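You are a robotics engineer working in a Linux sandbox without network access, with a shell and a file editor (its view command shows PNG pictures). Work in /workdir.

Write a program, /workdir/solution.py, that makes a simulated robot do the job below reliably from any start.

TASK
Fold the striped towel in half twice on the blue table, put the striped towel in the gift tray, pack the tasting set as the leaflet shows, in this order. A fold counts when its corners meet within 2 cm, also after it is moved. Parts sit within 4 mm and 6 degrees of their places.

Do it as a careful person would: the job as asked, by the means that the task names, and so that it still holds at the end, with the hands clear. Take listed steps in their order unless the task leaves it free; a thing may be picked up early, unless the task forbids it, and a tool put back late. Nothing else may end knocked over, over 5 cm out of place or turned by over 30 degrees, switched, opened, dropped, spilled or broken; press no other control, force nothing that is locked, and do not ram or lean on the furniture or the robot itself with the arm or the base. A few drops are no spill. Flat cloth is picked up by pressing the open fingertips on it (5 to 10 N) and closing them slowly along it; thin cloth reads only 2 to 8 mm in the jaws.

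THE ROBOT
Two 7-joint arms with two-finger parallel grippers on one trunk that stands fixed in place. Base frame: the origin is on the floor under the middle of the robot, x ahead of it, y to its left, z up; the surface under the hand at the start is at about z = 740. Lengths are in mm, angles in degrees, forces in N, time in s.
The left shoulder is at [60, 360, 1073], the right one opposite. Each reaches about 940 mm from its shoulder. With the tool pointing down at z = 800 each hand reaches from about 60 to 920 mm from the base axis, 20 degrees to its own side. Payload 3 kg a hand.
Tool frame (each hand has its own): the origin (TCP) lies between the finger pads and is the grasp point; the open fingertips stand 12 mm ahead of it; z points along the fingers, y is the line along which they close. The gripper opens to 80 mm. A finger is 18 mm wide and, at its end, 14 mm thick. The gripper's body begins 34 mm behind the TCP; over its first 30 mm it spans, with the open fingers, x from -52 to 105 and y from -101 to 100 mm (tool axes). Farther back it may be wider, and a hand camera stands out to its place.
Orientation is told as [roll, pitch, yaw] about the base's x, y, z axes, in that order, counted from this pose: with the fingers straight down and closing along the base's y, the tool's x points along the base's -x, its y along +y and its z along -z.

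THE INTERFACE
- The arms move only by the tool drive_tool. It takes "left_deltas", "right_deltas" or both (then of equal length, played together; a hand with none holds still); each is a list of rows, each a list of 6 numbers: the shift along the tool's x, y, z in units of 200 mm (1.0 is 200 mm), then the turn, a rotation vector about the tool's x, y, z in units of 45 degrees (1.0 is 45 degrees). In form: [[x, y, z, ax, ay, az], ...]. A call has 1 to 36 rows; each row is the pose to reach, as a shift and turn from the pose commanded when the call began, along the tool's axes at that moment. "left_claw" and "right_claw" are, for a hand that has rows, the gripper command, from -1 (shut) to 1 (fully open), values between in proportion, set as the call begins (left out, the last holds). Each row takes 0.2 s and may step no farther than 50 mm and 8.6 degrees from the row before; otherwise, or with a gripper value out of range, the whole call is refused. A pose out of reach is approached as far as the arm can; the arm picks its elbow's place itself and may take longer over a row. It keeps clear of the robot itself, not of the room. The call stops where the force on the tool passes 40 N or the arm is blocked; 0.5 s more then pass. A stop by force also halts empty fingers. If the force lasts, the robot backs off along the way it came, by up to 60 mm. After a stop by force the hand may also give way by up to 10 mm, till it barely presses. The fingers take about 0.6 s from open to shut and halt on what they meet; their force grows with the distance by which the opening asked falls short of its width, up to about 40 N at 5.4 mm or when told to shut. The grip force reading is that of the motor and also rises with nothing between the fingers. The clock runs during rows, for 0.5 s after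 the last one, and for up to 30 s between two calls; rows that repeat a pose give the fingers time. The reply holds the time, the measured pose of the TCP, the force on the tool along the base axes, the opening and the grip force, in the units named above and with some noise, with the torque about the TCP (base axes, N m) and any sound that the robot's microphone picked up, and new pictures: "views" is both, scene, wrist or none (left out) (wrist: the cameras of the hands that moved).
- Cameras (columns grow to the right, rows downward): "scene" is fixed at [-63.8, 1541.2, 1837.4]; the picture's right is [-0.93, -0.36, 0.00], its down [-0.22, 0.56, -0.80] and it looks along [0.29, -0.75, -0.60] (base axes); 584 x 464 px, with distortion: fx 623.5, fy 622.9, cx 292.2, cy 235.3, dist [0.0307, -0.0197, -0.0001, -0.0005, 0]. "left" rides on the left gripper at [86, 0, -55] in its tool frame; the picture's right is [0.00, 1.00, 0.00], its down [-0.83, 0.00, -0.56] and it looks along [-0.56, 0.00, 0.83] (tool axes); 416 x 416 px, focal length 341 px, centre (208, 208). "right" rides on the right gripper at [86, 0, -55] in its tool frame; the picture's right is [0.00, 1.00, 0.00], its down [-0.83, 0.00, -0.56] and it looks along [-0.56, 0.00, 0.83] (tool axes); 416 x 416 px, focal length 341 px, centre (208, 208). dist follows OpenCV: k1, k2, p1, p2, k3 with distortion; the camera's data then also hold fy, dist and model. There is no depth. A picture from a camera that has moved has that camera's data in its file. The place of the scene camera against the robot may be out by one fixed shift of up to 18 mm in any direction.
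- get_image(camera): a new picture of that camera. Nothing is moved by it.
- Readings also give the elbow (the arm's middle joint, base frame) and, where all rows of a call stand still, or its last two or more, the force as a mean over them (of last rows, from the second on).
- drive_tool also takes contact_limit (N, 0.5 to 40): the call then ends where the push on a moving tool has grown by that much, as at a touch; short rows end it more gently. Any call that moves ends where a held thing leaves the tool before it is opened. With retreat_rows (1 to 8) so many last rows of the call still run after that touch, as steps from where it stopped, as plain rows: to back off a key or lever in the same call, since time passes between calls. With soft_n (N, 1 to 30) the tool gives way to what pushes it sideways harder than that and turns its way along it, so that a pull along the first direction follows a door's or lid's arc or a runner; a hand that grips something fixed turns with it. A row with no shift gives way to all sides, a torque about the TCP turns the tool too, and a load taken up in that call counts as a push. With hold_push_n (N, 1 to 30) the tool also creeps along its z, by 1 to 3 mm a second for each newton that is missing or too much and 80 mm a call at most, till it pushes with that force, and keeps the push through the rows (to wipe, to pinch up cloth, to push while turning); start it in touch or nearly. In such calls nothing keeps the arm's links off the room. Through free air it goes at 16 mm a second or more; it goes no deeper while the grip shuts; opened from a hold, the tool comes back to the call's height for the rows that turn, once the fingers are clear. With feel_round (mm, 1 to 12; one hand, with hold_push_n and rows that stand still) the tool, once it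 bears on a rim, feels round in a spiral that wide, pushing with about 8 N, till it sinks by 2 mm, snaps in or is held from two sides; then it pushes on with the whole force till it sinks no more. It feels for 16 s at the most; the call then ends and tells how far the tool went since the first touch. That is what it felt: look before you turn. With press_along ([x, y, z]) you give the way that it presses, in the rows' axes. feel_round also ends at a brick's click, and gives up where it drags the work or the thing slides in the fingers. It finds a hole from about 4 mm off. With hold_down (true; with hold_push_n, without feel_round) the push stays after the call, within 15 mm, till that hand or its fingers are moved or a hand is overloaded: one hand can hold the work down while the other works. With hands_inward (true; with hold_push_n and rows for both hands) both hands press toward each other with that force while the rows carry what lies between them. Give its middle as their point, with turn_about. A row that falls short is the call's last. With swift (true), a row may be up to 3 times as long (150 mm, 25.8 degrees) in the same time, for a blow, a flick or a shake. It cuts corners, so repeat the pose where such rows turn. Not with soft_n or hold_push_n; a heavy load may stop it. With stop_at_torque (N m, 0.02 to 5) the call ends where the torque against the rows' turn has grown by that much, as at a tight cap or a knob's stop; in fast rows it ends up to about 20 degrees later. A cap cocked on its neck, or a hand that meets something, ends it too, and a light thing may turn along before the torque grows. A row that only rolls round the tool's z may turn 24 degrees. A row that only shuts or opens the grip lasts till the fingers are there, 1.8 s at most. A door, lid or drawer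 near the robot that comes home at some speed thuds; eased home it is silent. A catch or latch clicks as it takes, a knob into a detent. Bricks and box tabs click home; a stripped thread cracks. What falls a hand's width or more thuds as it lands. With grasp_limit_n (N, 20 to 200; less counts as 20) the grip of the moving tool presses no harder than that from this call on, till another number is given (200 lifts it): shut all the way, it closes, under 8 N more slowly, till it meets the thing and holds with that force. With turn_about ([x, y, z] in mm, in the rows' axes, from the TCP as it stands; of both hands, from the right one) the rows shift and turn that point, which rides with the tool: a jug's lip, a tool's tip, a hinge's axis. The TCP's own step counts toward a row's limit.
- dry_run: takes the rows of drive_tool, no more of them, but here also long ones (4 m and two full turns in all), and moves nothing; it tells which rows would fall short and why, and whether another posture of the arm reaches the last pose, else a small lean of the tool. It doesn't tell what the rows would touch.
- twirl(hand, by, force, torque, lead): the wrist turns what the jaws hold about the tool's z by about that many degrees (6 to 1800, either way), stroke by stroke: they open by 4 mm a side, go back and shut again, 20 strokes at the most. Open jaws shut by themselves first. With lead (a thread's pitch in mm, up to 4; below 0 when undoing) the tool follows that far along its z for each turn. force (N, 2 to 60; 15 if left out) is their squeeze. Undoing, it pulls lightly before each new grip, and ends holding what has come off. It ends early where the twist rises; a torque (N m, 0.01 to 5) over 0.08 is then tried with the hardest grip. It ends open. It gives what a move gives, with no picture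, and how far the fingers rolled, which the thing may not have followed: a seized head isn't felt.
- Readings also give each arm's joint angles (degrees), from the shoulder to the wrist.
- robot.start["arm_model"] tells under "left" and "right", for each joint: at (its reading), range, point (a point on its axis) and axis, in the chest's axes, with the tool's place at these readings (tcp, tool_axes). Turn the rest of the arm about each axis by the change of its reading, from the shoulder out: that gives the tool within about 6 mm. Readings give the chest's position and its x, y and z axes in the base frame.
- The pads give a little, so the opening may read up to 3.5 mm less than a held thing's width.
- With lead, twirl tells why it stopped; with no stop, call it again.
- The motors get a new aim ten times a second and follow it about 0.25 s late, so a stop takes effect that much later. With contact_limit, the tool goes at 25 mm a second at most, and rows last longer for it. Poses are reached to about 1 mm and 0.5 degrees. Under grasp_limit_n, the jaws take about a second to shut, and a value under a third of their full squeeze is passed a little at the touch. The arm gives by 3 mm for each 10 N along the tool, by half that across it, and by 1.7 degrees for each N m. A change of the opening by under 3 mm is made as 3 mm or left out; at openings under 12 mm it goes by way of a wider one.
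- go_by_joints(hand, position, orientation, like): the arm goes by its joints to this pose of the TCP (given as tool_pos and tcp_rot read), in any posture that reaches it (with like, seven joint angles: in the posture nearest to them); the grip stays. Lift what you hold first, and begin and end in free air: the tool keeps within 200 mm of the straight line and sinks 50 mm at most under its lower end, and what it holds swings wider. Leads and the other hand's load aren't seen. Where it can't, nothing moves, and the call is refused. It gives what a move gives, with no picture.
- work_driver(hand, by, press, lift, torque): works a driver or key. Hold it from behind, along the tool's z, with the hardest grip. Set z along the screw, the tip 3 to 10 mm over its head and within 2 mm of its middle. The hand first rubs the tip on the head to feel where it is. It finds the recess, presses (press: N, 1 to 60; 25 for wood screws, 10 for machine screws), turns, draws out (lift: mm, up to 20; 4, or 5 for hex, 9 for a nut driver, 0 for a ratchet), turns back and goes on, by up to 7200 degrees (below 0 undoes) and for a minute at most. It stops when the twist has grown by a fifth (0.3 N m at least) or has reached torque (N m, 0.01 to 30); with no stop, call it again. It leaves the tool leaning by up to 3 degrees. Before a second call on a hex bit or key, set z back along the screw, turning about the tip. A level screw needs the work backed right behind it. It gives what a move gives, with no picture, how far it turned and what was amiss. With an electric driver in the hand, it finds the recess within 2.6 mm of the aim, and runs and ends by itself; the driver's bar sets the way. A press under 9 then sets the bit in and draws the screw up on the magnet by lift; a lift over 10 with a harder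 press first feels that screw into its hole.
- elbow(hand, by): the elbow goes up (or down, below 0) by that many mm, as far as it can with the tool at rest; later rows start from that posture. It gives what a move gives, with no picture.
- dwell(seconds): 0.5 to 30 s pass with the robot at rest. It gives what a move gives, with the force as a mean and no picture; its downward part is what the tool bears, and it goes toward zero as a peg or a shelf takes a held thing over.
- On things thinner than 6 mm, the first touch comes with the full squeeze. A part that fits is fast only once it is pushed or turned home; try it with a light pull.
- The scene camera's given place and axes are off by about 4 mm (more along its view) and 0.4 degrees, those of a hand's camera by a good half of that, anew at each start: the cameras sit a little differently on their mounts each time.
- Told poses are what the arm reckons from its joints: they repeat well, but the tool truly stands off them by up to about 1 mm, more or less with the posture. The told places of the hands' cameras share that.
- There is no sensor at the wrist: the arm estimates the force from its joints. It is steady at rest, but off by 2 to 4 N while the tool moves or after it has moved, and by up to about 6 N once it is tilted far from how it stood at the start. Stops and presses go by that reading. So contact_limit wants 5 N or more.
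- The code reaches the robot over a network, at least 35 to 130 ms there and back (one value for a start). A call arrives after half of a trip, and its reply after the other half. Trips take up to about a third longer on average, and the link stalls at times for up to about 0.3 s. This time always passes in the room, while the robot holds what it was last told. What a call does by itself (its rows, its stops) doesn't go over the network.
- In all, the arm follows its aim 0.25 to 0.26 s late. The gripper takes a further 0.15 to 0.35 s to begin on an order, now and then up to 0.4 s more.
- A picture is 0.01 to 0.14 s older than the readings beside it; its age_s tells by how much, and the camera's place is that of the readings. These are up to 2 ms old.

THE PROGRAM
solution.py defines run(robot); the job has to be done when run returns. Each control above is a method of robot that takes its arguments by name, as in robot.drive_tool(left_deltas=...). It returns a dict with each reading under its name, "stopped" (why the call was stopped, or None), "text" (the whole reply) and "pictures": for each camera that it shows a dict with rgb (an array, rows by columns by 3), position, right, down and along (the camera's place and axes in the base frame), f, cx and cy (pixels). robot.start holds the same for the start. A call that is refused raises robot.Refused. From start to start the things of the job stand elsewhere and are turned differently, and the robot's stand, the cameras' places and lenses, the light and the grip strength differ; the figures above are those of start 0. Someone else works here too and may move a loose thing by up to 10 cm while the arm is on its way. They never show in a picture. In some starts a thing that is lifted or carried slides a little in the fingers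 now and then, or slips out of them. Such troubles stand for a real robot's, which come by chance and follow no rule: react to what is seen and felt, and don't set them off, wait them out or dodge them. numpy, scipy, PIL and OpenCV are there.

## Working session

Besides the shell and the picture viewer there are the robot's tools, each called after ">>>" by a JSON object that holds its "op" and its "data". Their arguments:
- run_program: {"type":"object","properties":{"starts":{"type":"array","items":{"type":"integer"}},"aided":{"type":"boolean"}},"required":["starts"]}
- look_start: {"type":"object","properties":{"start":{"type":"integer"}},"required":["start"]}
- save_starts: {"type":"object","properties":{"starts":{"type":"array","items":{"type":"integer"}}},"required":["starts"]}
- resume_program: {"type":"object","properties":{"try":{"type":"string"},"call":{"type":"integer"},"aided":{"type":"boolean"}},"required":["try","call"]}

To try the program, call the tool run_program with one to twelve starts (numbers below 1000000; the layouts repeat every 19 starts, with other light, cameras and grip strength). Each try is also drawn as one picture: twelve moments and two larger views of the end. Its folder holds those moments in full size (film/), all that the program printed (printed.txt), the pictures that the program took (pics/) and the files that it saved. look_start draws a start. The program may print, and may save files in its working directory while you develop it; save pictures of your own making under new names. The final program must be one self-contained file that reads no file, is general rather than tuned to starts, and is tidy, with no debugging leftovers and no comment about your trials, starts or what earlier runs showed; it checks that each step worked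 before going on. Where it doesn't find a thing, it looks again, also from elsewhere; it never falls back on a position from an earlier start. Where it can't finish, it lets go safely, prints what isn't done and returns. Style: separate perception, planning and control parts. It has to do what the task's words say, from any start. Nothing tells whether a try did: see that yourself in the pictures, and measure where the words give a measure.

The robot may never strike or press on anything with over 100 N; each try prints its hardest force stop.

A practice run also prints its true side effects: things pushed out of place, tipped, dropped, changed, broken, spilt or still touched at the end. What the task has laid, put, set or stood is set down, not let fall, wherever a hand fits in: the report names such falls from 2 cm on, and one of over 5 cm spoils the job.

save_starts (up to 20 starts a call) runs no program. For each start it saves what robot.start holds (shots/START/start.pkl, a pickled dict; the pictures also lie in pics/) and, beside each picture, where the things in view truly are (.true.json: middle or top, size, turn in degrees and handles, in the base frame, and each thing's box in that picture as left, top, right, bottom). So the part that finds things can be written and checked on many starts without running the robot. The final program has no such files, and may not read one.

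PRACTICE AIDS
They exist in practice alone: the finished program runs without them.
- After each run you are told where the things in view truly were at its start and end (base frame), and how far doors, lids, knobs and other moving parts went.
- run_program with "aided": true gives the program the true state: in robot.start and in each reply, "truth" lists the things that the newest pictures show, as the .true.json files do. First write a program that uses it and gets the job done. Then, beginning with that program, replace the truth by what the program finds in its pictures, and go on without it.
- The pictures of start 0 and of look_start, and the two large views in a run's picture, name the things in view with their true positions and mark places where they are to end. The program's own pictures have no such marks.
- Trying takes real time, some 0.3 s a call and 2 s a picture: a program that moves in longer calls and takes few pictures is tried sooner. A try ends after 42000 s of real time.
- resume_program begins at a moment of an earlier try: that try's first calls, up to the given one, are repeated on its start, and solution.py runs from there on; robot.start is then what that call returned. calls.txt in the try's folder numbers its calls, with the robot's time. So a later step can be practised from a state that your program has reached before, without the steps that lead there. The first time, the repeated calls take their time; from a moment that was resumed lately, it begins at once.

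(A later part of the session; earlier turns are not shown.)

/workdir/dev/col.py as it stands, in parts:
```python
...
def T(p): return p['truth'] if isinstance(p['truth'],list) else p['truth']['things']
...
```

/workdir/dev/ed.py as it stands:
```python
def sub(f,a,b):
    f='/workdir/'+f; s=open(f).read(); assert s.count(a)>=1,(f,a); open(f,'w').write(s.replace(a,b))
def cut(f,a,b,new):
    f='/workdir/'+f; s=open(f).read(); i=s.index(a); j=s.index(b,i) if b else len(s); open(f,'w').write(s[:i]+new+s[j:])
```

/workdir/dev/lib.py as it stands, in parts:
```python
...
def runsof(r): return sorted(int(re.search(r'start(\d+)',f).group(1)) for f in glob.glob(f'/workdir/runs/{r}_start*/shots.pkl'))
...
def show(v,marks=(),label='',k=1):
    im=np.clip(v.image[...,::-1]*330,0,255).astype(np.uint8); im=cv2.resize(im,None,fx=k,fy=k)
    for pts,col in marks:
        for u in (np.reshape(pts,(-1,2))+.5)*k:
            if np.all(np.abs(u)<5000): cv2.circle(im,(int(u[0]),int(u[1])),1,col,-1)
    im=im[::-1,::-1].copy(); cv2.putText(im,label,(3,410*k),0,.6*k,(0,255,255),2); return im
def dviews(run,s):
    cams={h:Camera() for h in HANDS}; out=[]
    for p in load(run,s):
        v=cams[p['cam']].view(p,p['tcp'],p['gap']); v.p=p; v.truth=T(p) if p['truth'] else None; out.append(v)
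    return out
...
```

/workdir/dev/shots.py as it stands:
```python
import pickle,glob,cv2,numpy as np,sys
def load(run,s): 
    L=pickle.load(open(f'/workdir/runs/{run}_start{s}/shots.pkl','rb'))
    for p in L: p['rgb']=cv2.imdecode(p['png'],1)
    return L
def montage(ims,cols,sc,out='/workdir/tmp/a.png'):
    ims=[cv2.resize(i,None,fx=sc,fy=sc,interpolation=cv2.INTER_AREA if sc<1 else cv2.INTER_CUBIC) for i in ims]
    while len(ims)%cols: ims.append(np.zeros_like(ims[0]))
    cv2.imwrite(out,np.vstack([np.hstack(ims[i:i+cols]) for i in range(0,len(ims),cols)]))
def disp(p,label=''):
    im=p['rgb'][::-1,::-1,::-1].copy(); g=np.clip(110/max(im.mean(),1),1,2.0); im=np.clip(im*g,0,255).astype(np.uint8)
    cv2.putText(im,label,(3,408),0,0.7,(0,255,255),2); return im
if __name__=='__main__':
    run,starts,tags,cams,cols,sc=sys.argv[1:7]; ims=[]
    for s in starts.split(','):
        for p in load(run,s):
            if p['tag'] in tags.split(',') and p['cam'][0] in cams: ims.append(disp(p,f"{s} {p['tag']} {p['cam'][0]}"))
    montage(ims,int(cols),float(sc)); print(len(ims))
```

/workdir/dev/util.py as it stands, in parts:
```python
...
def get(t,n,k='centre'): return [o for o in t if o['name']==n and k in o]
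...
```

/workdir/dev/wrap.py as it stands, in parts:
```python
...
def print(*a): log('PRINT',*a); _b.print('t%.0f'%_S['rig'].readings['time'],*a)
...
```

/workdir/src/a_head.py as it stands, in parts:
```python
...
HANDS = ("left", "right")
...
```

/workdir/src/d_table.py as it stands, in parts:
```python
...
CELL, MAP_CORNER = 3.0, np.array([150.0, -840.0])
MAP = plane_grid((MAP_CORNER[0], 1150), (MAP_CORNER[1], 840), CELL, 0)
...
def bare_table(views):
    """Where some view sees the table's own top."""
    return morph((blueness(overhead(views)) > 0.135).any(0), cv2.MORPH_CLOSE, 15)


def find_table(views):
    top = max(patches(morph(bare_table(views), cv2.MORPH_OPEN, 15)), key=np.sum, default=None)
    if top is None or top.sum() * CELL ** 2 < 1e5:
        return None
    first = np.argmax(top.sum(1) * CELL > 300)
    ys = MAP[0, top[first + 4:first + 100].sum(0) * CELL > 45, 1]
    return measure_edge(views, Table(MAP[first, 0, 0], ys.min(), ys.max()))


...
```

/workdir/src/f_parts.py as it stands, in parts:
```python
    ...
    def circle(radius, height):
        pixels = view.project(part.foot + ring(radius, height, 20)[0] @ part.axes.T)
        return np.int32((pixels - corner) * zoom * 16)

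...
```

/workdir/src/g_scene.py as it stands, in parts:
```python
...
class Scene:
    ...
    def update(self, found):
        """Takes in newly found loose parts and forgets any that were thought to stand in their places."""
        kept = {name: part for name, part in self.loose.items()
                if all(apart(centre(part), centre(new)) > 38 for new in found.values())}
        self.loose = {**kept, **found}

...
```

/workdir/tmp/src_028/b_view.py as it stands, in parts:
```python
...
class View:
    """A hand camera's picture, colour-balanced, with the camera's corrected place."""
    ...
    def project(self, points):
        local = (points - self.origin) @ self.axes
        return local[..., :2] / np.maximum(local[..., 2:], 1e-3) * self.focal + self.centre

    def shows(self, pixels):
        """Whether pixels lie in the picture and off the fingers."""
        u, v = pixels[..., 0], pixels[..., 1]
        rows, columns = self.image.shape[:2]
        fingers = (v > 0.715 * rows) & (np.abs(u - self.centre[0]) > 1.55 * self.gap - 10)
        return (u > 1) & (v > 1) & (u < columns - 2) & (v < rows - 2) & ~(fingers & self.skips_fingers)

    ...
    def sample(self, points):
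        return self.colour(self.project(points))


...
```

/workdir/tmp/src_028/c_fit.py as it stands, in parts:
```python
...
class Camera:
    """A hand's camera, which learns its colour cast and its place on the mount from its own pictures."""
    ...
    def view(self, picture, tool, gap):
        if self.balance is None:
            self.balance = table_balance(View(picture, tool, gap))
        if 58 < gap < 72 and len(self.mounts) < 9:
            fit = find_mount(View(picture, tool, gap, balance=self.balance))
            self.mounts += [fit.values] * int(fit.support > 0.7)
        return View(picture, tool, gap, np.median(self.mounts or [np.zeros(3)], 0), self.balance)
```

```bash
cd /workdir; cat > dev/v5.py <<'E'
exec(open('/workdir/dev/lib.py').read())
V=dviews('040',144)
print([(v.p['call'],v.p['cam'],v.p['tag']) for v in V][-10:])
V=[v for v in V if 'lay_in' in v.p['tag']][:4]
ims=[show(v,[],str(v.p['call'])) for v in V]
cv2.imwrite('/workdir/tmp/a.png',np.hstack(ims))
E
python3 dev/v5.py
```

```text
[(24, 'left', 'inspect_towel/fold_towel'), (31, 'right', 'inspect_towel/fold_towel'), (31, 'left', 'inspect_towel/fold_towel'), (41, 'right', 'fold_again/fold_towel'), (41, 'left', 'fold_again/fold_towel'), (47, 'right', 'inspect_towel/fold_towel'), (47, 'left', 'inspect_towel/fold_towel'), (63, 'right', 'watch/watch_tray/lay_in_tray'), (65, 'right', 'watch/lay_in_tray'), (67, 'right', 'watch/lay_in_tray')]
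```

```bash
cd /workdir; grep -h " survey " runs/0[34]*/log.txt | sed 's/.*Table(edge=\([0-9]*\)[0-9.]*, right=\([-0-9.]*\), left=\([0-9.]*\).*/\1 \2 \3/' | sort | uniq -c | sort -k3 -n | awk '{printf "%s:%s,%s,%s  ",$1,$2,$3,$4}'; cat > dev/v5.py <<'E'
exec(open('/workdir/dev/lib.py').read())
V=dviews('040',144)[:6]
b=bare_table(V)
ims=np.nanmedian(np.stack([v.sample(MAP) for v in V]),0)
im=np.clip(np.nan_to_num(ims)[...,::-1]*330,0,255).astype(np.uint8)
cv2.imwrite('/workdir/tmp/a.png',np.hstack([im[::-1,::-1],np.uint8(b[::-1,::-1,None].repeat(3,2))*255]))
print([ (o['name'],o.get('size'),o.get('centre'),o.get('top')) for o in V[0].truth if 'table' in o['name']])
E
python3 dev/v5.py 2>&1 | grep -v Warn
```

```text
1:240,-738.0,462.0  1:242,-738.0,462.0  2:241,-738.0,462.0  2:391,-735.0,462.0  1:339,-732.0,462.0  2:340,-687.0,513.0  3:340,-687.0,510.0  4:290,-687.0,513.0  1:243,-639.0,561.0  2:241,-639.0,561.0  3:290,-636.0,558.0  3:292,-636.0,564.0  1:290,-591.0,606.0  2:291,-591.0,606.0  1:240,-588.0,609.0  1:290,-588.0,609.0  2:339,-585.0,609.0  2:339,-540.0,660.0  1:391,-537.0,660.0  1:239,-267.0,660.0    ims=np.nanmedian(np.stack([v.sample(MAP) for v in V]),0)
[('blue table', [1180.0, 680.0], None, [590.0, 60.0, 740.0])]
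```

View /workdir/tmp/a.png

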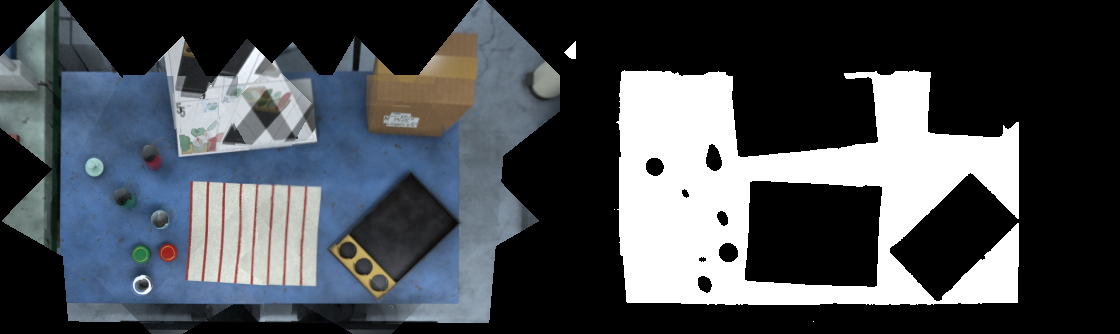

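```bash
cd /workdir; python3 - <<'E'
exec(open('/workdir/dev/ed.py').read())
sub('src/d_table.py',"top[first + 4:first + 100].sum(0) * CELL > 45","top[first + 4:first + 200].sum(0) * CELL > 45")
E
cat > dev/v5.py <<'E'
exec(open('/workdir/dev/lib.py').read())
import warnings; warnings.simplefilter('ignore')
from multiprocessing import Pool
def f(a):
    r,s=a
    L=load(r,s)[:6]
    if len(L)<6 or 'survey' not in L[5]['tag']: return
    cams={h:Camera() for h in HANDS}
    V=[cams[p['cam']].view(p,p['tcp'],p['gap']) for p in L]
    t=[o for o in T(L[0]) if 'table' in o['name']][0]
    a=find_table(V); b=find_table(V[:2])
    return r,s,np.round([a.edge-(t['top'][0]-350),a.right-(t['top'][1]-600),a.left-(t['top'][1]+600)]),np.round([b.edge-(t['top'][0]-350),b.right-(t['top'][1]-600),b.left-(t['top'][1]+600)])
jobs={}
for r in ['0%d'%i for i in range(20,41)]:
    for s in runsof(r): jobs.setdefault(s,(r,s))
with Pool(8) as p:
    for x in p.map(f,list(jobs.values())):
        if x: print(*x)
E
nproc; python3 dev/v5.py
```

```text
2
021 1 [ 0.  2. -1.] [-0. 74. -4.]
021 3 [1. 3. 3.] [ 3. 27.  0.]
021 4 [-4.  9.  6.] [  1. 813.   0.]
021 6 [2. 0. 3.] [ 2. 39.  0.]
021 14 [1. 1. 4.] [1. 1. 1.]
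021 15 [ 1.  2. -1.] [ 2. 71. -1.]
021 17 [ 2. -1.  2.] [ 3. 77. -1.]
032 134 [1. 2. 5.] [ 2. 77.  5.]
032 135 [-0.  0.  3.] [-1.  3. -3.]
032 136 [1. 3. 3.] [ 1. 30.  3.]
032 137 [0. 6. 3.] [  0. 816.   0.]
032 138 [1. 2. 2.] [ 1.  5. -1.]
032 139 [0. 3. 3.] [ 1. 36.  0.]
032 140 [0. 4. 1.] [1. 7. 1.]
032 142 [ 1. -1. -1.] [ 1. -1. -1.]
037 143 [-0.  5.  2.] [ 0.  5. -1.]
037 145 [2. 4. 7.] [3. 4. 1.]
038 146 [2. 5. 5.] [ 1. 77.  2.]
038 147 [1. 1. 4.] [3. 1. 1.]
040 141 [1. 2. 2.] [ 1.  2. -1.]
040 144 [-1.  3.  0.] [-0.  3.  0.]
040 148 [2. 2. 2.] [ 3. 77.  2.]
040 149 [3. 1. 1.] [5. 4. 1.]
040 150 [0. 5. 2.] [ 0. 83.  2.]
040 151 [1. 3. 3.] [ 1.  3. -3.]
```

```bash
cd /workdir; for s in 145 146 147; do echo == $s; sed -n '/SABOTAGE/,$p' runs/040_start$s/log.txt | grep -v "measure_seat\|measure_held" | cut -c1-230 | head -48; done
```

```text
== 145
168.1 #81 SABOTAGE green caddy aim
174.5 #83   MOVED tea caddy [570.0, -566.0, 853.0] [636.0, -562.0, 765.0] tilt 90 [array([ 570., -565.,  871.])] ['stay', 'pack', 'keep_at']
178.1 #85 PRINT Trying again: sabotage.
178.1 #85 > free_hands
187.8 #90   find_parts ('green caddy',)green caddy [ 606 -562   25] t90 0.57 <TRUE tea caddy d[-2.5, -0.5, 0.0] tilt 90> (4.1s)
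187.8 #90 > stand_up green caddy
187.8 #90   righting green caddy [ 606.5 -561.5   25. ] tilt 90.0 sc 0.57 -> (right yaw 0 pitch 0 cost 0) land [561.9, -93.6, 765.0] 
187.8 #90 > pick green caddy (right yaw 0 pitch 0 cost 0)
196.4 #92   confirm green caddy [ 606.7 -565.4   25. ] tilt 90.0 sc 0.58 moved 3.9 TRUE tea caddy d[-2.5, -0.5, 0.0] tilt 90 
198.3 #94   confirm green caddy [ 606.7 -565.4   25. ] tilt 90.0 sc 0.53 moved 0.0 TRUE tea caddy d[-2.5, -0.5, 0.0] tilt 90 
201.5 #96   feel False z 24.5 off [0.3, -0.4, -0.5] F [-4.2, 0.3, -1.0] j35 [0, 1] 
209.3 #99   feel True z 24.0 off [1.6, 1.1, 7.0] F [-2.9, -1.5, 0.6] j35 [7, -10] 
219.9 #105   find_parts ('green caddy',)cup lid [555 205   0] t0 0.72; green caddy [ 534 -108   64] t180 0.56 <TRUE tea caddy d[10.5, 4.5, -7.0] tilt 90> (4.2s)
219.9 #105 > stand_up green caddy
219.9 #105   righting green caddy [ 533.5 -108.5   64. ] tilt 0.0 sc 0.56 -> (right yaw 45 pitch 47 cost 19) land [506.8, -113.7, 773.6] 
219.9 #105 > pick green caddy (right yaw 45 pitch 47 cost 19)
229.1 #107   confirm green caddy [542.5 -99.5  64. ] tilt 0.0 sc 0.51 moved 12.7 TRUE tea caddy d[1.5, -4.5, -7.0] tilt 90 
231.0 #109   confirm green caddy [ 551.5 -102.5   64. ] tilt 0.0 sc 0.55 moved 9.5 TRUE tea caddy d[-7.5, -1.5, -7.0] tilt 90 
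233.6 #111   feel False z 56.1 off [0.3, -0.6, -0.5] F [-3.0, -0.9, 0.5] j35 [7, -15] 
236.6 #112 PRINT Trying again: the jaws missed the green caddy.
236.6 #112 > free_hands
247.5 #118   find_parts ('green caddy',)cup lid [555 204   0] t0 0.72; green caddy [ 536 -112   64] t180 0.55 <TRUE tea caddy d[9.5, 5.5, -7.0] tilt 90> (4.6s)
247.5 #118 > stand_up green caddy
247.5 #118   righting green caddy [ 536.5 -111.5   64. ] tilt 0.0 sc 0.55 -> (right yaw 45 pitch 47 cost 19) land [506.8, -113.7, 773.6] 
247.5 #118 > pick green caddy (right yaw 45 pitch 47 cost 19)
256.3 #120   confirm green caddy [ 545.5 -102.5   64. ] tilt 0.0 sc 0.50 moved 12.7 TRUE tea caddy d[0.5, -3.5, -7.0] tilt 90 
258.1 #122   confirm green caddy [ 554.5 -102.5   64. ] tilt 0.0 sc 0.54 moved 9.0 TRUE tea caddy d[-8.5, -3.5, -7.0] tilt 90 
260.8 #124   feel False z 56.9 off [0.2, 0.7, 0.3] F [-1.4, 0.0, -0.3] j35 [5, -13] 
263.6 #125 PRINT Trying again: the jaws missed the green caddy.
263.6 #125 > free_hands
274.7 #131   find_parts ('green caddy',)cup lid [554 205   0] t0 0.71; green caddy [ 524 -124   25] t90 0.56 <TRUE tea caddy d[-3.0, -2.0, 0.0] tilt 90> (4.5s)
274.7 #131 > stand_up green caddy
274.7 #131   righting green caddy [ 524.3 -124.    25. ] tilt 90.0 sc 0.56 -> (right yaw 30 pitch 0 cost 0) land [543.8, -93.3, 765.0] 
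274.7 #131 > pick green caddy (right yaw 30 pitch 0 cost 0)
283.2 #133   confirm green caddy [ 524.3 -124.    25. ] tilt 90.0 sc 0.53 moved 0.0 TRUE tea caddy d[-3.0, -2.0, 0.0] tilt 90 
285.0 #135   confirm green caddy [ 524.3 -124.    25. ] tilt 90.0 sc 0.46 moved 0.0 TRUE tea caddy d[-3.0, -2.0, 0.0] tilt 90 
288.2 #137   feel False z 24.7 off [0.4, 0.5, -0.3] F [-2.4, -1.2, 0.5] j35 [0, -2] 
293.7 #140   feel True z 23.9 off [0.8, 0.4, 6.9] F [-2.8, 0.2, -0.9] j35 [1, -1] 
294.9 #141   MOVED tea caddy [525.0, -104.0, 765.0] [530.0, -116.0, 767.0] tilt 90 [array([544., -93., 764.])] ['stay', 'set_jaws', 'release']
296.0 #142   MOVED tea caddy [530.0, -116.0, 767.0] [530.0, -116.0, 827.0] tilt 90 [array([544., -93., 824.])] ['move', 'release', 'stand_up']
303.6 #145   MOVED tea caddy [382.0, -133.0, 1109.0] [475.0, -235.0, 1109.0] tilt 102 [array([ 473., -211., 1105.])] ['move', 'travel', 'watch']
304.3 #146   find_parts ('green caddy',)green caddy [699 134  25] t90 0.40 <TRUE tea caddy d[-52.5, 41.0, 7.0] tilt 0> (4.2s)
304.3 #146 > stand_up green caddy
304.3 #146   righting green caddy [699.  133.5  25. ] tilt 90.0 sc 0.40 -> (left yaw 247 pitch 24 cost 736) land [542.9, 31.9, 768.7] 
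304.3 #146 > pick green caddy (left yaw 247 pitch 24 cost 736)
315.8 #147   !  ['heard: thud, thud'] [([702.0, 141.7, 861.0], [17, 38, 7, 94, -37, 53, -65])] ['move', 'travel', 'pick', 'stand_up']
316.6 #148 PRINT Trying again: the green caddy is not where it should be.
316.6 #148 > free_hands
== 146
278.1 #132 SABOTAGE green caddy carry
284.9 #135   MOVED tea caddy [799.0, -363.0, 765.0] [807.0, -346.0, 765.0] tilt 90 [array([ 770., -467.,  838.])] ['stay', 'pack', 'keep_at']
284.9 #135 PRINT Trying again: sabotage.
284.9 #135 > free_hands
297.2 #142   find_parts ('green caddy',)green caddy [ 796 -345   64] t180 0.51 <TRUE tea caddy d[10.5, -1.0, -7.0] tilt 90> (5.4s)
297.2 #142 > stand_up green caddy
297.2 #142   righting green caddy [ 796.5 -345.    64. ] tilt 0.0 sc 0.51 -> (right yaw 0 pitch 0 cost 3) land [618.0, -228.0, 790.0] 
297.2 #142 > pick green caddy (right yaw 0 pitch 0 cost 3)
307.1 #144   confirm green caddy [ 799.5 -345.    64. ] tilt 0.0 sc 0.58 moved 3.0 TRUE tea caddy d[7.5, -1.0, -7.0] tilt 90 
308.9 #146   confirm green caddy [ 796.5 -345.    64. ] tilt 0.0 sc 0.54 moved 3.0 TRUE tea caddy d[10.5, -1.0, -7.0] tilt 90 
313.2 #148   feel False z 51.4 off [0.4, 0.0, 1.4] F [0.7, -1.2, -1.5] j35 [5, -5] 
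315.0 #149   MOVED tea caddy [807.0, -346.0, 765.0] [819.0, -343.0, 765.0] tilt 90 [array([ 799., -345.,  802.])] ['stay', 'set_jaws', 'pick']
315.0 #149 PRINT Trying again: the jaws missed the green caddy.
315.0 #149 > free_hands
326.3 #155   find_parts ('green caddy',)green caddy [ 807 -344   64] t180 0.62 <TRUE tea caddy d[13.0, -1.5, -7.0] tilt 90> (4.3s)
326.3 #155 > stand_up green caddy
326.3 #155   righting green caddy [ 807.  -343.5   64. ] tilt 0.0 sc 0.62 -> (right yaw 0 pitch -24 cost 10) land [618.0, -228.0, 793.7] 
326.3 #155 > pick green caddy (right yaw 0 pitch -24 cost 10)
335.0 #157   confirm green caddy [ 798.  -343.5   64. ] tilt 0.0 sc 0.57 moved 9.0 TRUE tea caddy d[22.0, -1.5, -7.0] tilt 90 
336.8 #159   confirm green caddy [ 783.  -343.5   64. ] tilt 0.0 sc 0.40 moved 15.0 TRUE tea caddy d[37.0, -1.5, -7.0] tilt 90 
339.5 #161   feel False z 52.9 off [-0.2, 0.3, -0.8] F [-0.7, 0.1, -0.1] j35 [0, -4] 
341.0 #162 PRINT Trying again: the jaws missed the green caddy.
341.0 #162 > free_hands
351.0 #168   find_parts ('green caddy',)green caddy [ 816 -340   64] t180 0.61 <TRUE tea caddy d[11.5, -2.0, -8.0] tilt 91> (4.7s)
351.0 #168 > stand_up green caddy
351.0 #168   righting green caddy [ 816.5 -340.    64. ] tilt 0.0 sc 0.61 -> (right yaw 0 pitch -24 cost 16) land [618.0, -228.0, 793.7] 
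351.0 #168 > pick green caddy (right yaw 0 pitch -24 cost 16)
360.1 #170   confirm green caddy [ 804.5 -340.    64. ] tilt 0.0 sc 0.54 moved 12.0 TRUE tea caddy d[23.5, -2.0, -8.0] tilt 91 
361.9 #172   confirm green caddy [ 789.5 -340.    64. ] tilt 0.0 sc 0.40 moved 15.0 TRUE tea caddy d[38.5, -2.0, -8.0] tilt 91 
364.5 #174   feel False z 53.5 off [-0.5, -0.2, -0.2] F [1.1, 0.3, -0.4] j35 [-1, 0] 
366.5 #175 PRINT Trying again: the jaws missed the green caddy.
366.5 #175 > free_hands
376.9 #181   find_parts ('green caddy',)green caddy [ 820 -338   64] t180 0.61 <TRUE tea caddy d[11.5, -2.5, -7.0] tilt 90> (4.4s)
376.9 #181 > stand_up green caddy
376.9 #181   righting green caddy [ 820.5 -338.5   64. ] tilt 0.0 sc 0.61 -> (right yaw 0 pitch -24 cost 22) land [618.0, -228.0, 793.7] 
376.9 #181 > pick green caddy (right yaw 0 pitch -24 cost 22)
385.9 #183   confirm green caddy [ 808.5 -338.5   64. ] tilt 0.0 sc 0.54 moved 12.0 TRUE tea caddy d[23.5, -2.5, -7.0] tilt 90 
387.8 #185   confirm green caddy [ 793.5 -338.5   64. ] tilt 0.0 sc 0.39 moved 15.0 TRUE tea caddy d[38.5, -2.5, -7.0] tilt 90 
390.4 #187   feel False z 53.5 off [0.1, -0.5, -0.2] F [-1.2, -0.6, -2.0] j35 [-2, 4] 
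392.1 #188 PRINT Trying again: the jaws missed the green caddy.
392.1 #188 > free_hands
403.0 #194   find_parts ('green caddy',)green caddy [ 825 -340   64] t180 0.61 <TRUE tea caddy d[12.0, -1.0, -7.0] tilt 90> (4.2s)
403.0 #194 > stand_up green caddy
403.0 #194   righting green caddy [ 825. -340.   64.] tilt 0.0 sc 0.61 -> (right yaw 0 pitch -24 cost 39) land [618.0, -228.0, 793.7] 
403.0 #194 > pick green caddy (right yaw 0 pitch -24 cost 39)
411.6 #196   confirm green caddy [ 816. -340.   64.] tilt 0.0 sc 0.56 moved 9.0 TRUE tea caddy d[21.0, -1.0, -7.0] tilt 90 
413.5 #198   confirm green caddy [ 801. -340.   64.] tilt 0.0 sc 0.41 moved 15.0 TRUE tea caddy d[36.0, -1.0, -7.0] tilt 90 
416.1 #200   feel False z 52.9 off [-0.1, 0.3, -0.8] F [-1.3, 0.2, 0.0] j35 [-3, 7] 
== 147
219.1 #108 SABOTAGE red caddy side
223.6 #110   MOVED tea caddy [456.0, -101.0, 812.0] [474.0, -60.0, 765.0] tilt 90 [array([462., -88., 822.])] ['stay', 'pack', 'keep_at']
227.5 #112 PRINT Trying again: sabotage.
227.5 #112 > free_hands
240.2 #119   find_parts ('red caddy',)green lid [407 307   0] t0 0.76; red lid [494 226   0] t0 0.74; red caddy [470 -72  64] t180 0.62 <TRUE tea caddy d[4.0, 12.0, -7.0] tilt 90> (4.4s)
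240.2 #119 > stand_up red caddy
240.2 #119   righting red caddy [470. -72.  64.] tilt 0.0 sc 0.62 -> (right yaw 60 pitch 47 cost 19) land [418.9, -80.9, 774.4] 
240.2 #119 > pick red caddy (right yaw 60 pitch 47 cost 19)
249.2 #121   confirm red caddy [473. -63.  64.] tilt 0.0 sc 0.61 moved 9.5 TRUE tea caddy d[1.0, 3.0, -7.0] tilt 90 
251.0 #123   confirm red caddy [476. -54.  64.] tilt 0.0 sc 0.65 moved 9.5 TRUE tea caddy d[-2.0, -6.0, -7.0] tilt 90 
253.6 #125   feel False z 56.5 off [0.4, -0.4, -0.1] F [0.9, 2.5, 0.0] j35 [0, -13] 
256.6 #126 PRINT Trying again: the jaws missed the red caddy.
256.6 #126 > free_hands
268.2 #132   find_parts ('red caddy',)red lid [494 226   0] t0 0.75; green lid [407 308   0] t0 0.72; red caddy [472 -74  64] t180 0.62 <TRUE tea caddy d[4.5, 12.5, -7.0] tilt 90> (4.2s)
268.2 #132 > stand_up red caddy
268.2 #132   righting red caddy [471.5 -73.5  64. ] tilt 0.0 sc 0.62 -> (right yaw 60 pitch 47 cost 19) land [418.9, -80.9, 774.4] 
268.2 #132 > pick red caddy (right yaw 60 pitch 47 cost 19)
276.2 #134   confirm red caddy [477.5 -61.5  64. ] tilt 0.0 sc 0.63 moved 13.4 TRUE tea caddy d[-1.5, 0.5, -7.0] tilt 90 
278.1 #136   confirm red caddy [477.5 -55.5  64. ] tilt 0.0 sc 0.65 moved 6.0 TRUE tea caddy d[-1.5, -5.5, -7.0] tilt 90 
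280.7 #138   feel False z 56.9 off [0.8, -0.2, 0.3] F [1.1, 2.3, -2.0] j35 [-2, -12] 
283.8 #139 PRINT Trying again: the jaws missed the red caddy.
283.8 #139 > free_hands
295.4 #145   find_parts ('red caddy',)red lid [494 225   0] t0 0.76; green lid [408 308   0] t0 0.72; red caddy [470 -72  64] t180 0.62 <TRUE tea caddy d[4.0, 12.0, -8.0] tilt 91> (4.7s)
295.4 #145 > stand_up red caddy
295.4 #145   righting red caddy [470. -72.  64.] tilt 0.0 sc 0.62 -> (right yaw 60 pitch 47 cost 19) land [418.9, -80.9, 774.4] 
295.4 #145 > pick red caddy (right yaw 60 pitch 47 cost 19)
304.1 #147   confirm red caddy [476. -60.  64.] tilt 0.0 sc 0.62 moved 13.4 TRUE tea caddy d[-2.0, 0.0, -8.0] tilt 91 
305.9 #149   confirm red caddy [476. -54.  64.] tilt 0.0 sc 0.65 moved 6.0 TRUE tea caddy d[-2.0, -6.0, -8.0] tilt 91 
308.5 #151   feel False z 56.0 off [0.1, -0.4, -0.6] F [0.7, 1.7, -1.2] j35 [-5, -9] 
311.5 #152 PRINT Trying again: the jaws missed the red caddy.
311.5 #152 > free_hands
323.0 #158   find_parts ('red caddy',)red lid [494 226   0] t0 0.75; green lid [407 308   0] t0 0.72; red caddy [357 -91  25] t90 0.66 <TRUE tea caddy d[-1.5, -2.0, 0.0] tilt 90>; cup lid [494 322   0] t0 0.55; cup [590 272   0] t
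323.0 #158 > stand_up red caddy
323.0 #158   righting red caddy [357.2 -90.6  25. ] tilt 90.0 sc 0.66 -> (right yaw 53 pitch 47 cost 19) land [381.4, -86.2, 794.7] 
323.0 #158 > pick red caddy (right yaw 53 pitch 47 cost 19)
331.7 #160   confirm red caddy [357.2 -93.6  25. ] tilt 90.0 sc 0.75 moved 3.0 TRUE tea caddy d[-1.5, 1.0, 0.0] tilt 90 
333.5 #162   confirm red caddy [357.2 -93.6  25. ] tilt 90.0 sc 0.76 moved 0.0 TRUE tea caddy d[-1.5, 1.0, 0.0] tilt 90 
336.6 #164   feel False z 31.7 off [0.2, 0.4, 0.1] F [0.4, 2.5, -0.1] j35 [-5, -2] 
345.8 #167   feel True z 55.1 off [-0.4, -0.3, 8.4] F [-0.7, -1.1, 1.0] j35 [-65, 139] 
370.4 #177   find_parts ('red caddy',)red lid [494 225   0] t0 0.74; red caddy [378 -86   0] t0 0.73 <TRUE tea caddy d[-1.5, -0.5, 0.0] tilt 0> (4.0s)
370.4 #177 > pick red caddy (right yaw 61 pitch 0 cost 0)
377.8 #179   confirm red caddy [377.9 -86.6   0. ] tilt 0.0 sc 0.93 moved 0.6 TRUE tea caddy d[-0.9, -0.4, 0.0] tilt 0 
379.6 #181   confirm red caddy [377.6 -86.8   0. ] tilt 0.0 sc 0.81 moved 0.4 TRUE tea caddy d[-0.6, -0.2, 0.0] tilt 0 
382.4 #183   feel False z 49.6 off [0.2, 0.3, -0.4] F [0.8, -0.5, -1.5] j35 [12, -14] 
384.6 #184 > insert (right yaw 3 pitch 0 cost 0)
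394.4 #189   feel True z 54.6 off [-0.0, 0.4, 4.0] F [0.5, -1.1, -1.1] j35 [-8, 9] 
398.5 #193   pack red caddy [ 429.1 -546.2    5. ] tilt 0.0 sc 0.81 TRUE tea caddy d[-0.1, -0.8, 0.0] tilt 0 (1.3s)
398.5 #193 > pick cup (left yaw -29 pitch 0 cost 0)
```

```bash
cd /workdir; cat > dev/v5.py <<'E'
exec(open('/workdir/dev/lib.py').read())
L=load('040',146)
p=[p for p in L if p['call']==142][0]
for o in T(p):
    if 'centre' in o and 'size' in o and o['size'][0]<60: print(o)
E
python3 dev/v5.py; grep -l "left the tool" runs/0*/log.txt | wc -l; ls runs/0*/log.txt | wc -l;  for f in $(grep -l "left the tool" runs/0[0-3]*/log.txt); do grep -A7 "left the tool" $f | grep "left the tool\|MOVED" | sed "s|^|${f:5:13} |" | cut -c1-50,130-260 ; done | head -70
```

```text
{'name': 'tea caddy', 'centre': [807.0, -346.0, 765.0], 'size': [50.0, 50.0, 64.0], 'yaw': 51.0, 'tilt': 90, 'foot_top_z': [734.0, 796.0]}
{'name': 'tea caddy', 'centre': [762.0, 204.0, 772.0], 'size': [50.0, 50.0, 64.0], 'yaw': -62.0, 'tilt': 0, 'foot_top_z': [740.0, 804.0]}
{'name': 'tasting cup', 'centre': [474.0, 384.0, 765.0], 'size': [51.0, 51.0, 50.0], 'yaw': -75.0, 'tilt': 0, 'foot_top_z': [740.0, 790.0]}
{'name': 'cup infuser', 'centre': [726.0, 319.0, 760.0], 'size': [54.0, 54.0, 40.0], 'yaw': -164.0, 'tilt': 0, 'foot_top_z': [740.0, 780.0]}
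{'name': 'cup lid', 'centre': [572.0, 332.0, 752.0], 'size': [54.0, 54.0, 25.0], 'yaw': 77.0, 'tilt': 0, 'foot_top_z': [740.0, 765.0]}
{'name': 'caddy lid', 'centre': [479.0, 208.0, 749.0], 'size': [54.0, 54.0, 18.0], 'yaw': -81.0, 'tilt': 0, 'foot_top_z': [740.0, 758.0]}
{'name': 'caddy lid', 'centre': [654.0, 401.0, 749.0], 'size': [54.0, 54.0, 18.0], 'yaw': -28.0, 'tilt': 0, 'foot_top_z': [740.0, 758.0]}
17
195
017_start19/l STOPPED stopped in row 2 (right hand754.9]]
020_start10/l STOPPED stopped in row 5 (left hand)846.3]]
020_start5/lo STOPPED stopped in row 7 (right hand 899.7]]
020_start5/lo STOPPED stopped in row 3 (left hand)851.9]]
024_start10/l 364.1 #182   ! stopped in row 10 (le.4, 113.6, 777.3], [19, 35, 4, 116, -6, 28, 24])] ['move', 'travel', 'set_down', 'pack']
024_start10/l 364.1 #182 PRINT Trying again: stopp
024_start12/l 205.0 #92   ! stopped in row 6 (righ0, -25.2, 808.1], [16, 32, 17, 116, -17, 32, -7])] ['move', 'travel', 'insert', 'pack']
024_start12/l 205.0 #92 PRINT Trying again: stoppe
024_start12/l 518.2 #273   ! stopped in row 6 (rig.9, -42.1, 802.0], [14, 20, 25, 142, -25, 20, -3])] ['move', 'travel', 'insert', 'pack']
024_start12/l 518.2 #273 PRINT Trying again: stopp
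024_start15/l  48.8 #26   ! stopped in row 4 (left3, 167.4, 833.5], [29, 0, 5, 165, 0, 15, 19])] ['move', 'travel', 'set_down', 'move_aside']
024_start15/l  48.8 #26 PRINT Trying again: stoppe
024_start15/l 440.2 #231   ! stopped in row 17 (ri.3, -135.3, 772.2], [27, 24, 0, 139, 1, 15, 14])] ['move', 'travel', 'insert', 'pack']
024_start15/l 440.2 #231 PRINT Trying again: stopp
024_start2/lo 193.3 #80   ! stopped in row 15 (lef4, 105.4, 808.4], [34, 24, -6, 128, 27, 32, 55])] ['move', 'travel', 'insert', 'pack']
024_start2/lo 193.3 #80 PRINT Trying again: stoppe
028_start1/lo  78.2 #50   ! stopped in row 2 (left2, 141.8, 789.8], [28, 16, 2, 151, -2, 12, 0])] ['move', 'travel', 'set_down', 'move_aside']
028_start1/lo  78.2 #50 PRINT Trying again: stoppe
028_start15/l  50.5 #26   ! stopped in row 4 (left6, 166.5, 833.1], [32, 0, 1, 165, 1, 14, -21])] ['move', 'travel', 'set_down', 'move_aside']
028_start15/l  50.5 #26 PRINT Trying again: stoppe
032_start136/ 270.8 #135   ! stopped in row 12 (ri.5, -236.4, 808.8], [-4, 26, 16, 127, -15, 27, -47])] ['move', 'travel', 'insert', 'pack']
032_start136/ 270.8 #135 PRINT Trying again: stopp
032_start137/ 224.6 #117   ! stopped in row 6 (rig.5, -25.9, 808.6], [18, 33, 14, 114, -14, 33, -24])] ['move', 'travel', 'insert', 'pack']
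032_start137/ 224.6 #117 PRINT Trying again: stopp
032_start138/ 268.2 #122   ! stopped in row 5 (rig.7, 16.2, 808.9], [30, 22, 15, 135, -13, 23, -4])] ['move', 'travel', 'insert', 'pack']
032_start138/ 268.2 #122 PRINT Trying again: stopp
032_start139/ 243.2 #123   ! stopped in row 20 (ri.2, -515.7, 842.8], [-17, 20, 0, 129, -1, 30, -17])] ['move', 'travel', 'insert', 'pack']
032_start139/ 243.2 #123 PRINT Trying again: stopp
032_start142/ 239.8 #114   ! stopped in row 9 (rig.2, -86.4, 807.1], [17, 24, 12, 131, -11, 25, -11])] ['move', 'travel', 'insert', 'pack']
032_start142/ 239.8 #114 PRINT Trying again: stopp
032_start142/ 432.4 #224   ! stopped in row 15 (ri.6, -254.5, 798.3], [-22, 26, 30, 134, -31, 25, -82])] ['move', 'travel', 'insert', 'pack']
032_start142/ 432.4 #224 PRINT Trying again: stopp
```

```bash
cd /workdir; cat > dev/ds.py <<'E'
# dataset of lost-part views: for each find_parts look (pair of views) the truth of the fallen part
exec(open('/workdir/dev/lib.py').read())
import warnings; warnings.simplefilter('ignore')
out=[]
for r in ['037','038','039','040']:
    for s in runsof(r):
        V=dviews(r,s)
        for v in V:
            if not v.truth: continue
            if not any(t in v.p['tag'] for t in('find','stand_up','pick')): continue
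            for o in v.truth:
                if 'centre' not in o or 'size' not in o or o['size'][0]>60 or 'own_corners' in o: continue
                c=np.array(o['centre']); low=c[2]-o['size'][2]/2-740
                odd=o['tilt']>5 or (low>2 and min(abs(low-h) for h in (5,54,21))>1.5)
                u=v.project(c)
                if odd and c[2]<860 and c[2]>730 and v.shows(u) and (c-v.origin)@v.axes[:,2]>60: out.append((r,s,v.p['call'],v.p['tag'],o,v))
print(len(out))
import collections
G=collections.OrderedDict()
for r,s,c,t,o,v in out: G.setdefault((r,s,o['name'],tuple(np.round(np.array(o['centre'])/25)),round(o['tilt']/10)),[]).append((c,t,o,v))
print(len(G))
for k,g in G.items(): print(k[:3],g[0][2]['centre'],g[0][2]['tilt'],[(c,t.split('/')[0][0]) for c,t,o,v in g][:8])
for g in G.values():
    del g[6:]
    for c,t,o,v in g: v.p={k:x for k,x in v.p.items() if k not in('rgb','png','truth')}; v.image=np.float16(v.image)
pickle.dump({k:[(c,t,o,v.__dict__) for c,t,o,v in g] for k,g in G.items()},open('/workdir/tmp/ds.pkl','wb'))
E
python3 dev/ds.py | cut -c1-200; ls -la tmp/ds.pkl
```

```text
274
32
('040', 134, 'tea caddy') [536.0, -88.0, 765.0] 90 [(178, 'w'), (180, 'w'), (182, 'c'), (184, 'c')]
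('040', 134, 'caddy lid') [547.0, -81.0, 749.0] 180 [(309, 'w'), (311, 'w'), (313, 'c'), (315, 'c')]
('040', 134, 'caddy lid') [548.0, -52.0, 749.0] 180 [(343, 'w'), (347, 'w'), (349, 'c'), (351, 'c')]
('040', 134, 'caddy lid') [551.0, -36.0, 749.0] 180 [(360, 'w'), (362, 'w'), (366, 'c'), (368, 'c'), (393, 'w'), (395, 'w'), (397, 'c'), (399, 'c')]
('040', 134, 'caddy lid') [547.0, -10.0, 749.0] 180 [(377, 'w'), (379, 'w'), (382, 'c'), (384, 'c'), (410, 'w'), (414, 'w'), (416, 'c'), (418, 'c')]
('040', 137, 'caddy lid') [571.0, -131.0, 749.0] 180 [(242, 'w'), (246, 'w'), (248, 'c'), (250, 'c'), (259, 'w'), (261, 'w'), (265, 'c'), (267, 'c')]
('040', 137, 'caddy lid') [606.0, -93.0, 749.0] 180 [(308, 'w'), (312, 'w'), (316, 'c'), (318, 'c'), (327, 'w'), (329, 'w'), (331, 'c'), (333, 'c')]
('040', 141, 'tea caddy') [438.0, -20.0, 765.0] 90 [(92, 'w'), (94, 'w'), (96, 'c'), (98, 'c'), (118, 'w'), (120, 'w'), (122, 'c'), (124, 'c')]
('040', 141, 'tea caddy') [437.0, -22.0, 765.0] 90 [(105, 'w'), (107, 'w'), (109, 'c'), (111, 'c'), (132, 'w'), (134, 'w'), (136, 'c'), (138, 'c')]
('040', 145, 'tea caddy') [636.0, -562.0, 765.0] 90 [(88, 'w'), (90, 'w'), (92, 'c'), (94, 'c')]
('040', 145, 'tea caddy') [544.0, -104.0, 765.0] 90 [(103, 'w'), (105, 'w'), (107, 'c'), (109, 'c'), (116, 'w'), (118, 'w'), (120, 'c'), (122, 'c')]
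('040', 145, 'tea caddy') [407.0, -561.0, 779.0] 108 [(173, 'w'), (175, 'w')]
('040', 146, 'tea caddy') [807.0, -346.0, 765.0] 90 [(140, 'w'), (142, 'w'), (144, 'c'), (146, 'c')]
('040', 146, 'tea caddy') [820.0, -345.0, 765.0] 90 [(153, 'w'), (155, 'w'), (157, 'c'), (159, 'c'), (166, 'w'), (168, 'w'), (170, 'c'), (172, 'c')]
('040', 146, 'tea caddy') [843.0, -340.0, 765.0] 90 [(205, 'w'), (207, 'w'), (209, 'c'), (211, 'c'), (218, 'w'), (220, 'w'), (222, 'c'), (224, 'c')]
('040', 146, 'tea caddy') [855.0, -335.0, 765.0] 90 [(231, 'w'), (233, 'w'), (235, 'c'), (237, 'c'), (244, 'w'), (246, 'w'), (248, 'c'), (250, 'c')]
('040', 147, 'tea caddy') [474.0, -60.0, 765.0] 90 [(117, 'w'), (119, 'w'), (121, 'c'), (123, 'c'), (130, 'w'), (132, 'w'), (134, 'c'), (136, 'c')]
('040', 147, 'tea caddy') [375.0, -67.0, 765.0] 90 [(156, 'w'), (158, 'w'), (160, 'c'), (162, 'c')]
('040', 147, 'caddy lid') [492.0, -86.0, 749.0] 180 [(283, 'w'), (285, 'w'), (287, 'c'), (289, 'c')]
('040', 147, 'caddy lid') [453.0, -29.0, 749.0] 180 [(338, 'w'), (342, 'w'), (344, 'c'), (346, 'c')]
('040', 147, 'caddy lid') [461.0, -9.0, 749.0] 180 [(357, 'w'), (361, 'w'), (363, 'c'), (365, 'c')]
('040', 147, 'caddy lid') [471.0, 7.0, 749.0] 180 [(376, 'w'), (380, 'w'), (384, 'c'), (386, 'c')]
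('040', 147, 'caddy lid') [479.0, -16.0, 749.0] 180 [(439, 'w'), (443, 'w'), (447, 'c'), (449, 'c')]
('040', 148, 'tea caddy') [411.0, -367.0, 765.0] 90 [(151, 'w'), (153, 'w'), (155, 'c'), (157, 'c')]
('040', 148, 'tea caddy') [352.0, -403.0, 765.0] 90 [(164, 'w'), (166, 'w'), (170, 'c'), (172, 'c')]
('040', 149, 'tea caddy') [442.0, -265.0, 765.0] 90 [(119, 'w'), (121, 'w'), (123, 'c'), (125, 'c')]
('040', 149, 'tea caddy') [435.0, -158.0, 765.0] 90 [(136, 'w'), (140, 'w'), (142, 'c'), (144, 'c')]
('040', 149, 'tasting cup') [496.0, -438.0, 774.0] 0 [(204, 'w'), (206, 'w'), (208, 'c'), (210, 'c'), (214, 'w'), (216, 'w'), (218, 'c'), (222, 'w')]
('040', 150, 'tea caddy') [769.0, -479.0, 796.0] 0 [(137, 'w'), (139, 'w'), (141, 'c'), (143, 'c'), (147, 'w'), (149, 'w'), (151, 'c'), (153, 'w')]
('040', 151, 'tasting cup') [533.0, -275.0, 834.0] 0 [(151, 'w'), (153, 'w'), (155, 'c'), (157, 'c')]
('040', 151, 'caddy lid') [566.0, -35.0, 749.0] 180 [(230, 'w'), (232, 'w'), (234, 'c'), (236, 'c'), (245, 'w'), (247, 'w'), (249, 'c'), (251, 'c')]
('040', 151, 'caddy lid') [568.0, -12.0, 749.0] 180 [(343, 'w'), (347, 'w'), (349, 'c'), (351, 'c')]
-rw-r--r-- 1 agent agent 160351448 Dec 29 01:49 tmp/ds.pkl
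```

```bash
cd /workdir; cat > dev/dslib.py <<'E'
exec(open('/workdir/dev/lib.py').read())
import warnings; warnings.simplefilter('ignore')
def _mk(d):
    v=View.__new__(View); v.__dict__.update(d); v.image=np.float32(v.image); return v
DS={k:[(c,t,o,_mk(d)) for c,t,o,d in g] for k,g in pickle.load(open('/workdir/tmp/ds.pkl','rb')).items()}
def crop(v,c,marks=(),label='',half=55,size=150):
    u=v.project(c); z=v.focal/((c-v.origin)@v.axes[:,2]); k=size/(2*half*z)
    M=np.array([[k,0,size/2-k*u[0]],[0,k,size/2-k*u[1]]])
    im=cv2.warpAffine(np.clip(v.image[...,::-1]*400,0,255).astype(np.uint8),M,(size,size))
    for pts,col in marks:
        for p in np.reshape(pts,(-1,2))@M[:,:2].T+M[:,2]:
            if np.all(np.abs(p)<5000): cv2.circle(im,(int(p[0]),int(p[1])),1,col,-1)
    im=im[::-1,::-1].copy(); cv2.putText(im,label,(2,size-4),0,.38,(0,255,255),1); return im
def grid(ims,n):
    ims=ims+[np.zeros_like(ims[0])]*(-len(ims)%n)
    return np.vstack([np.hstack(ims[i:i+n]) for i in range(0,len(ims),n)])
E
cat > dev/v5.py <<'E'
exec(open('/workdir/dev/dslib.py').read())
K=list(DS); ims=[]
for i in (0,1,5,7,9,10,11,12,16,17,18,23,25,27,28,29,30,14):
    g=DS[K[i]][:4]
    ims+=[crop(v,np.array(o['centre']),label='%d %d %s'%(i,K[i][1],t[0])) for c,t,o,v in g]+[np.zeros((150,150,3),np.uint8)]*(4-len(g))
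cv2.imwrite('/workdir/tmp/a.png',grid(ims,12))
E
python3 dev/v5.py
```

```text
(no output)
```

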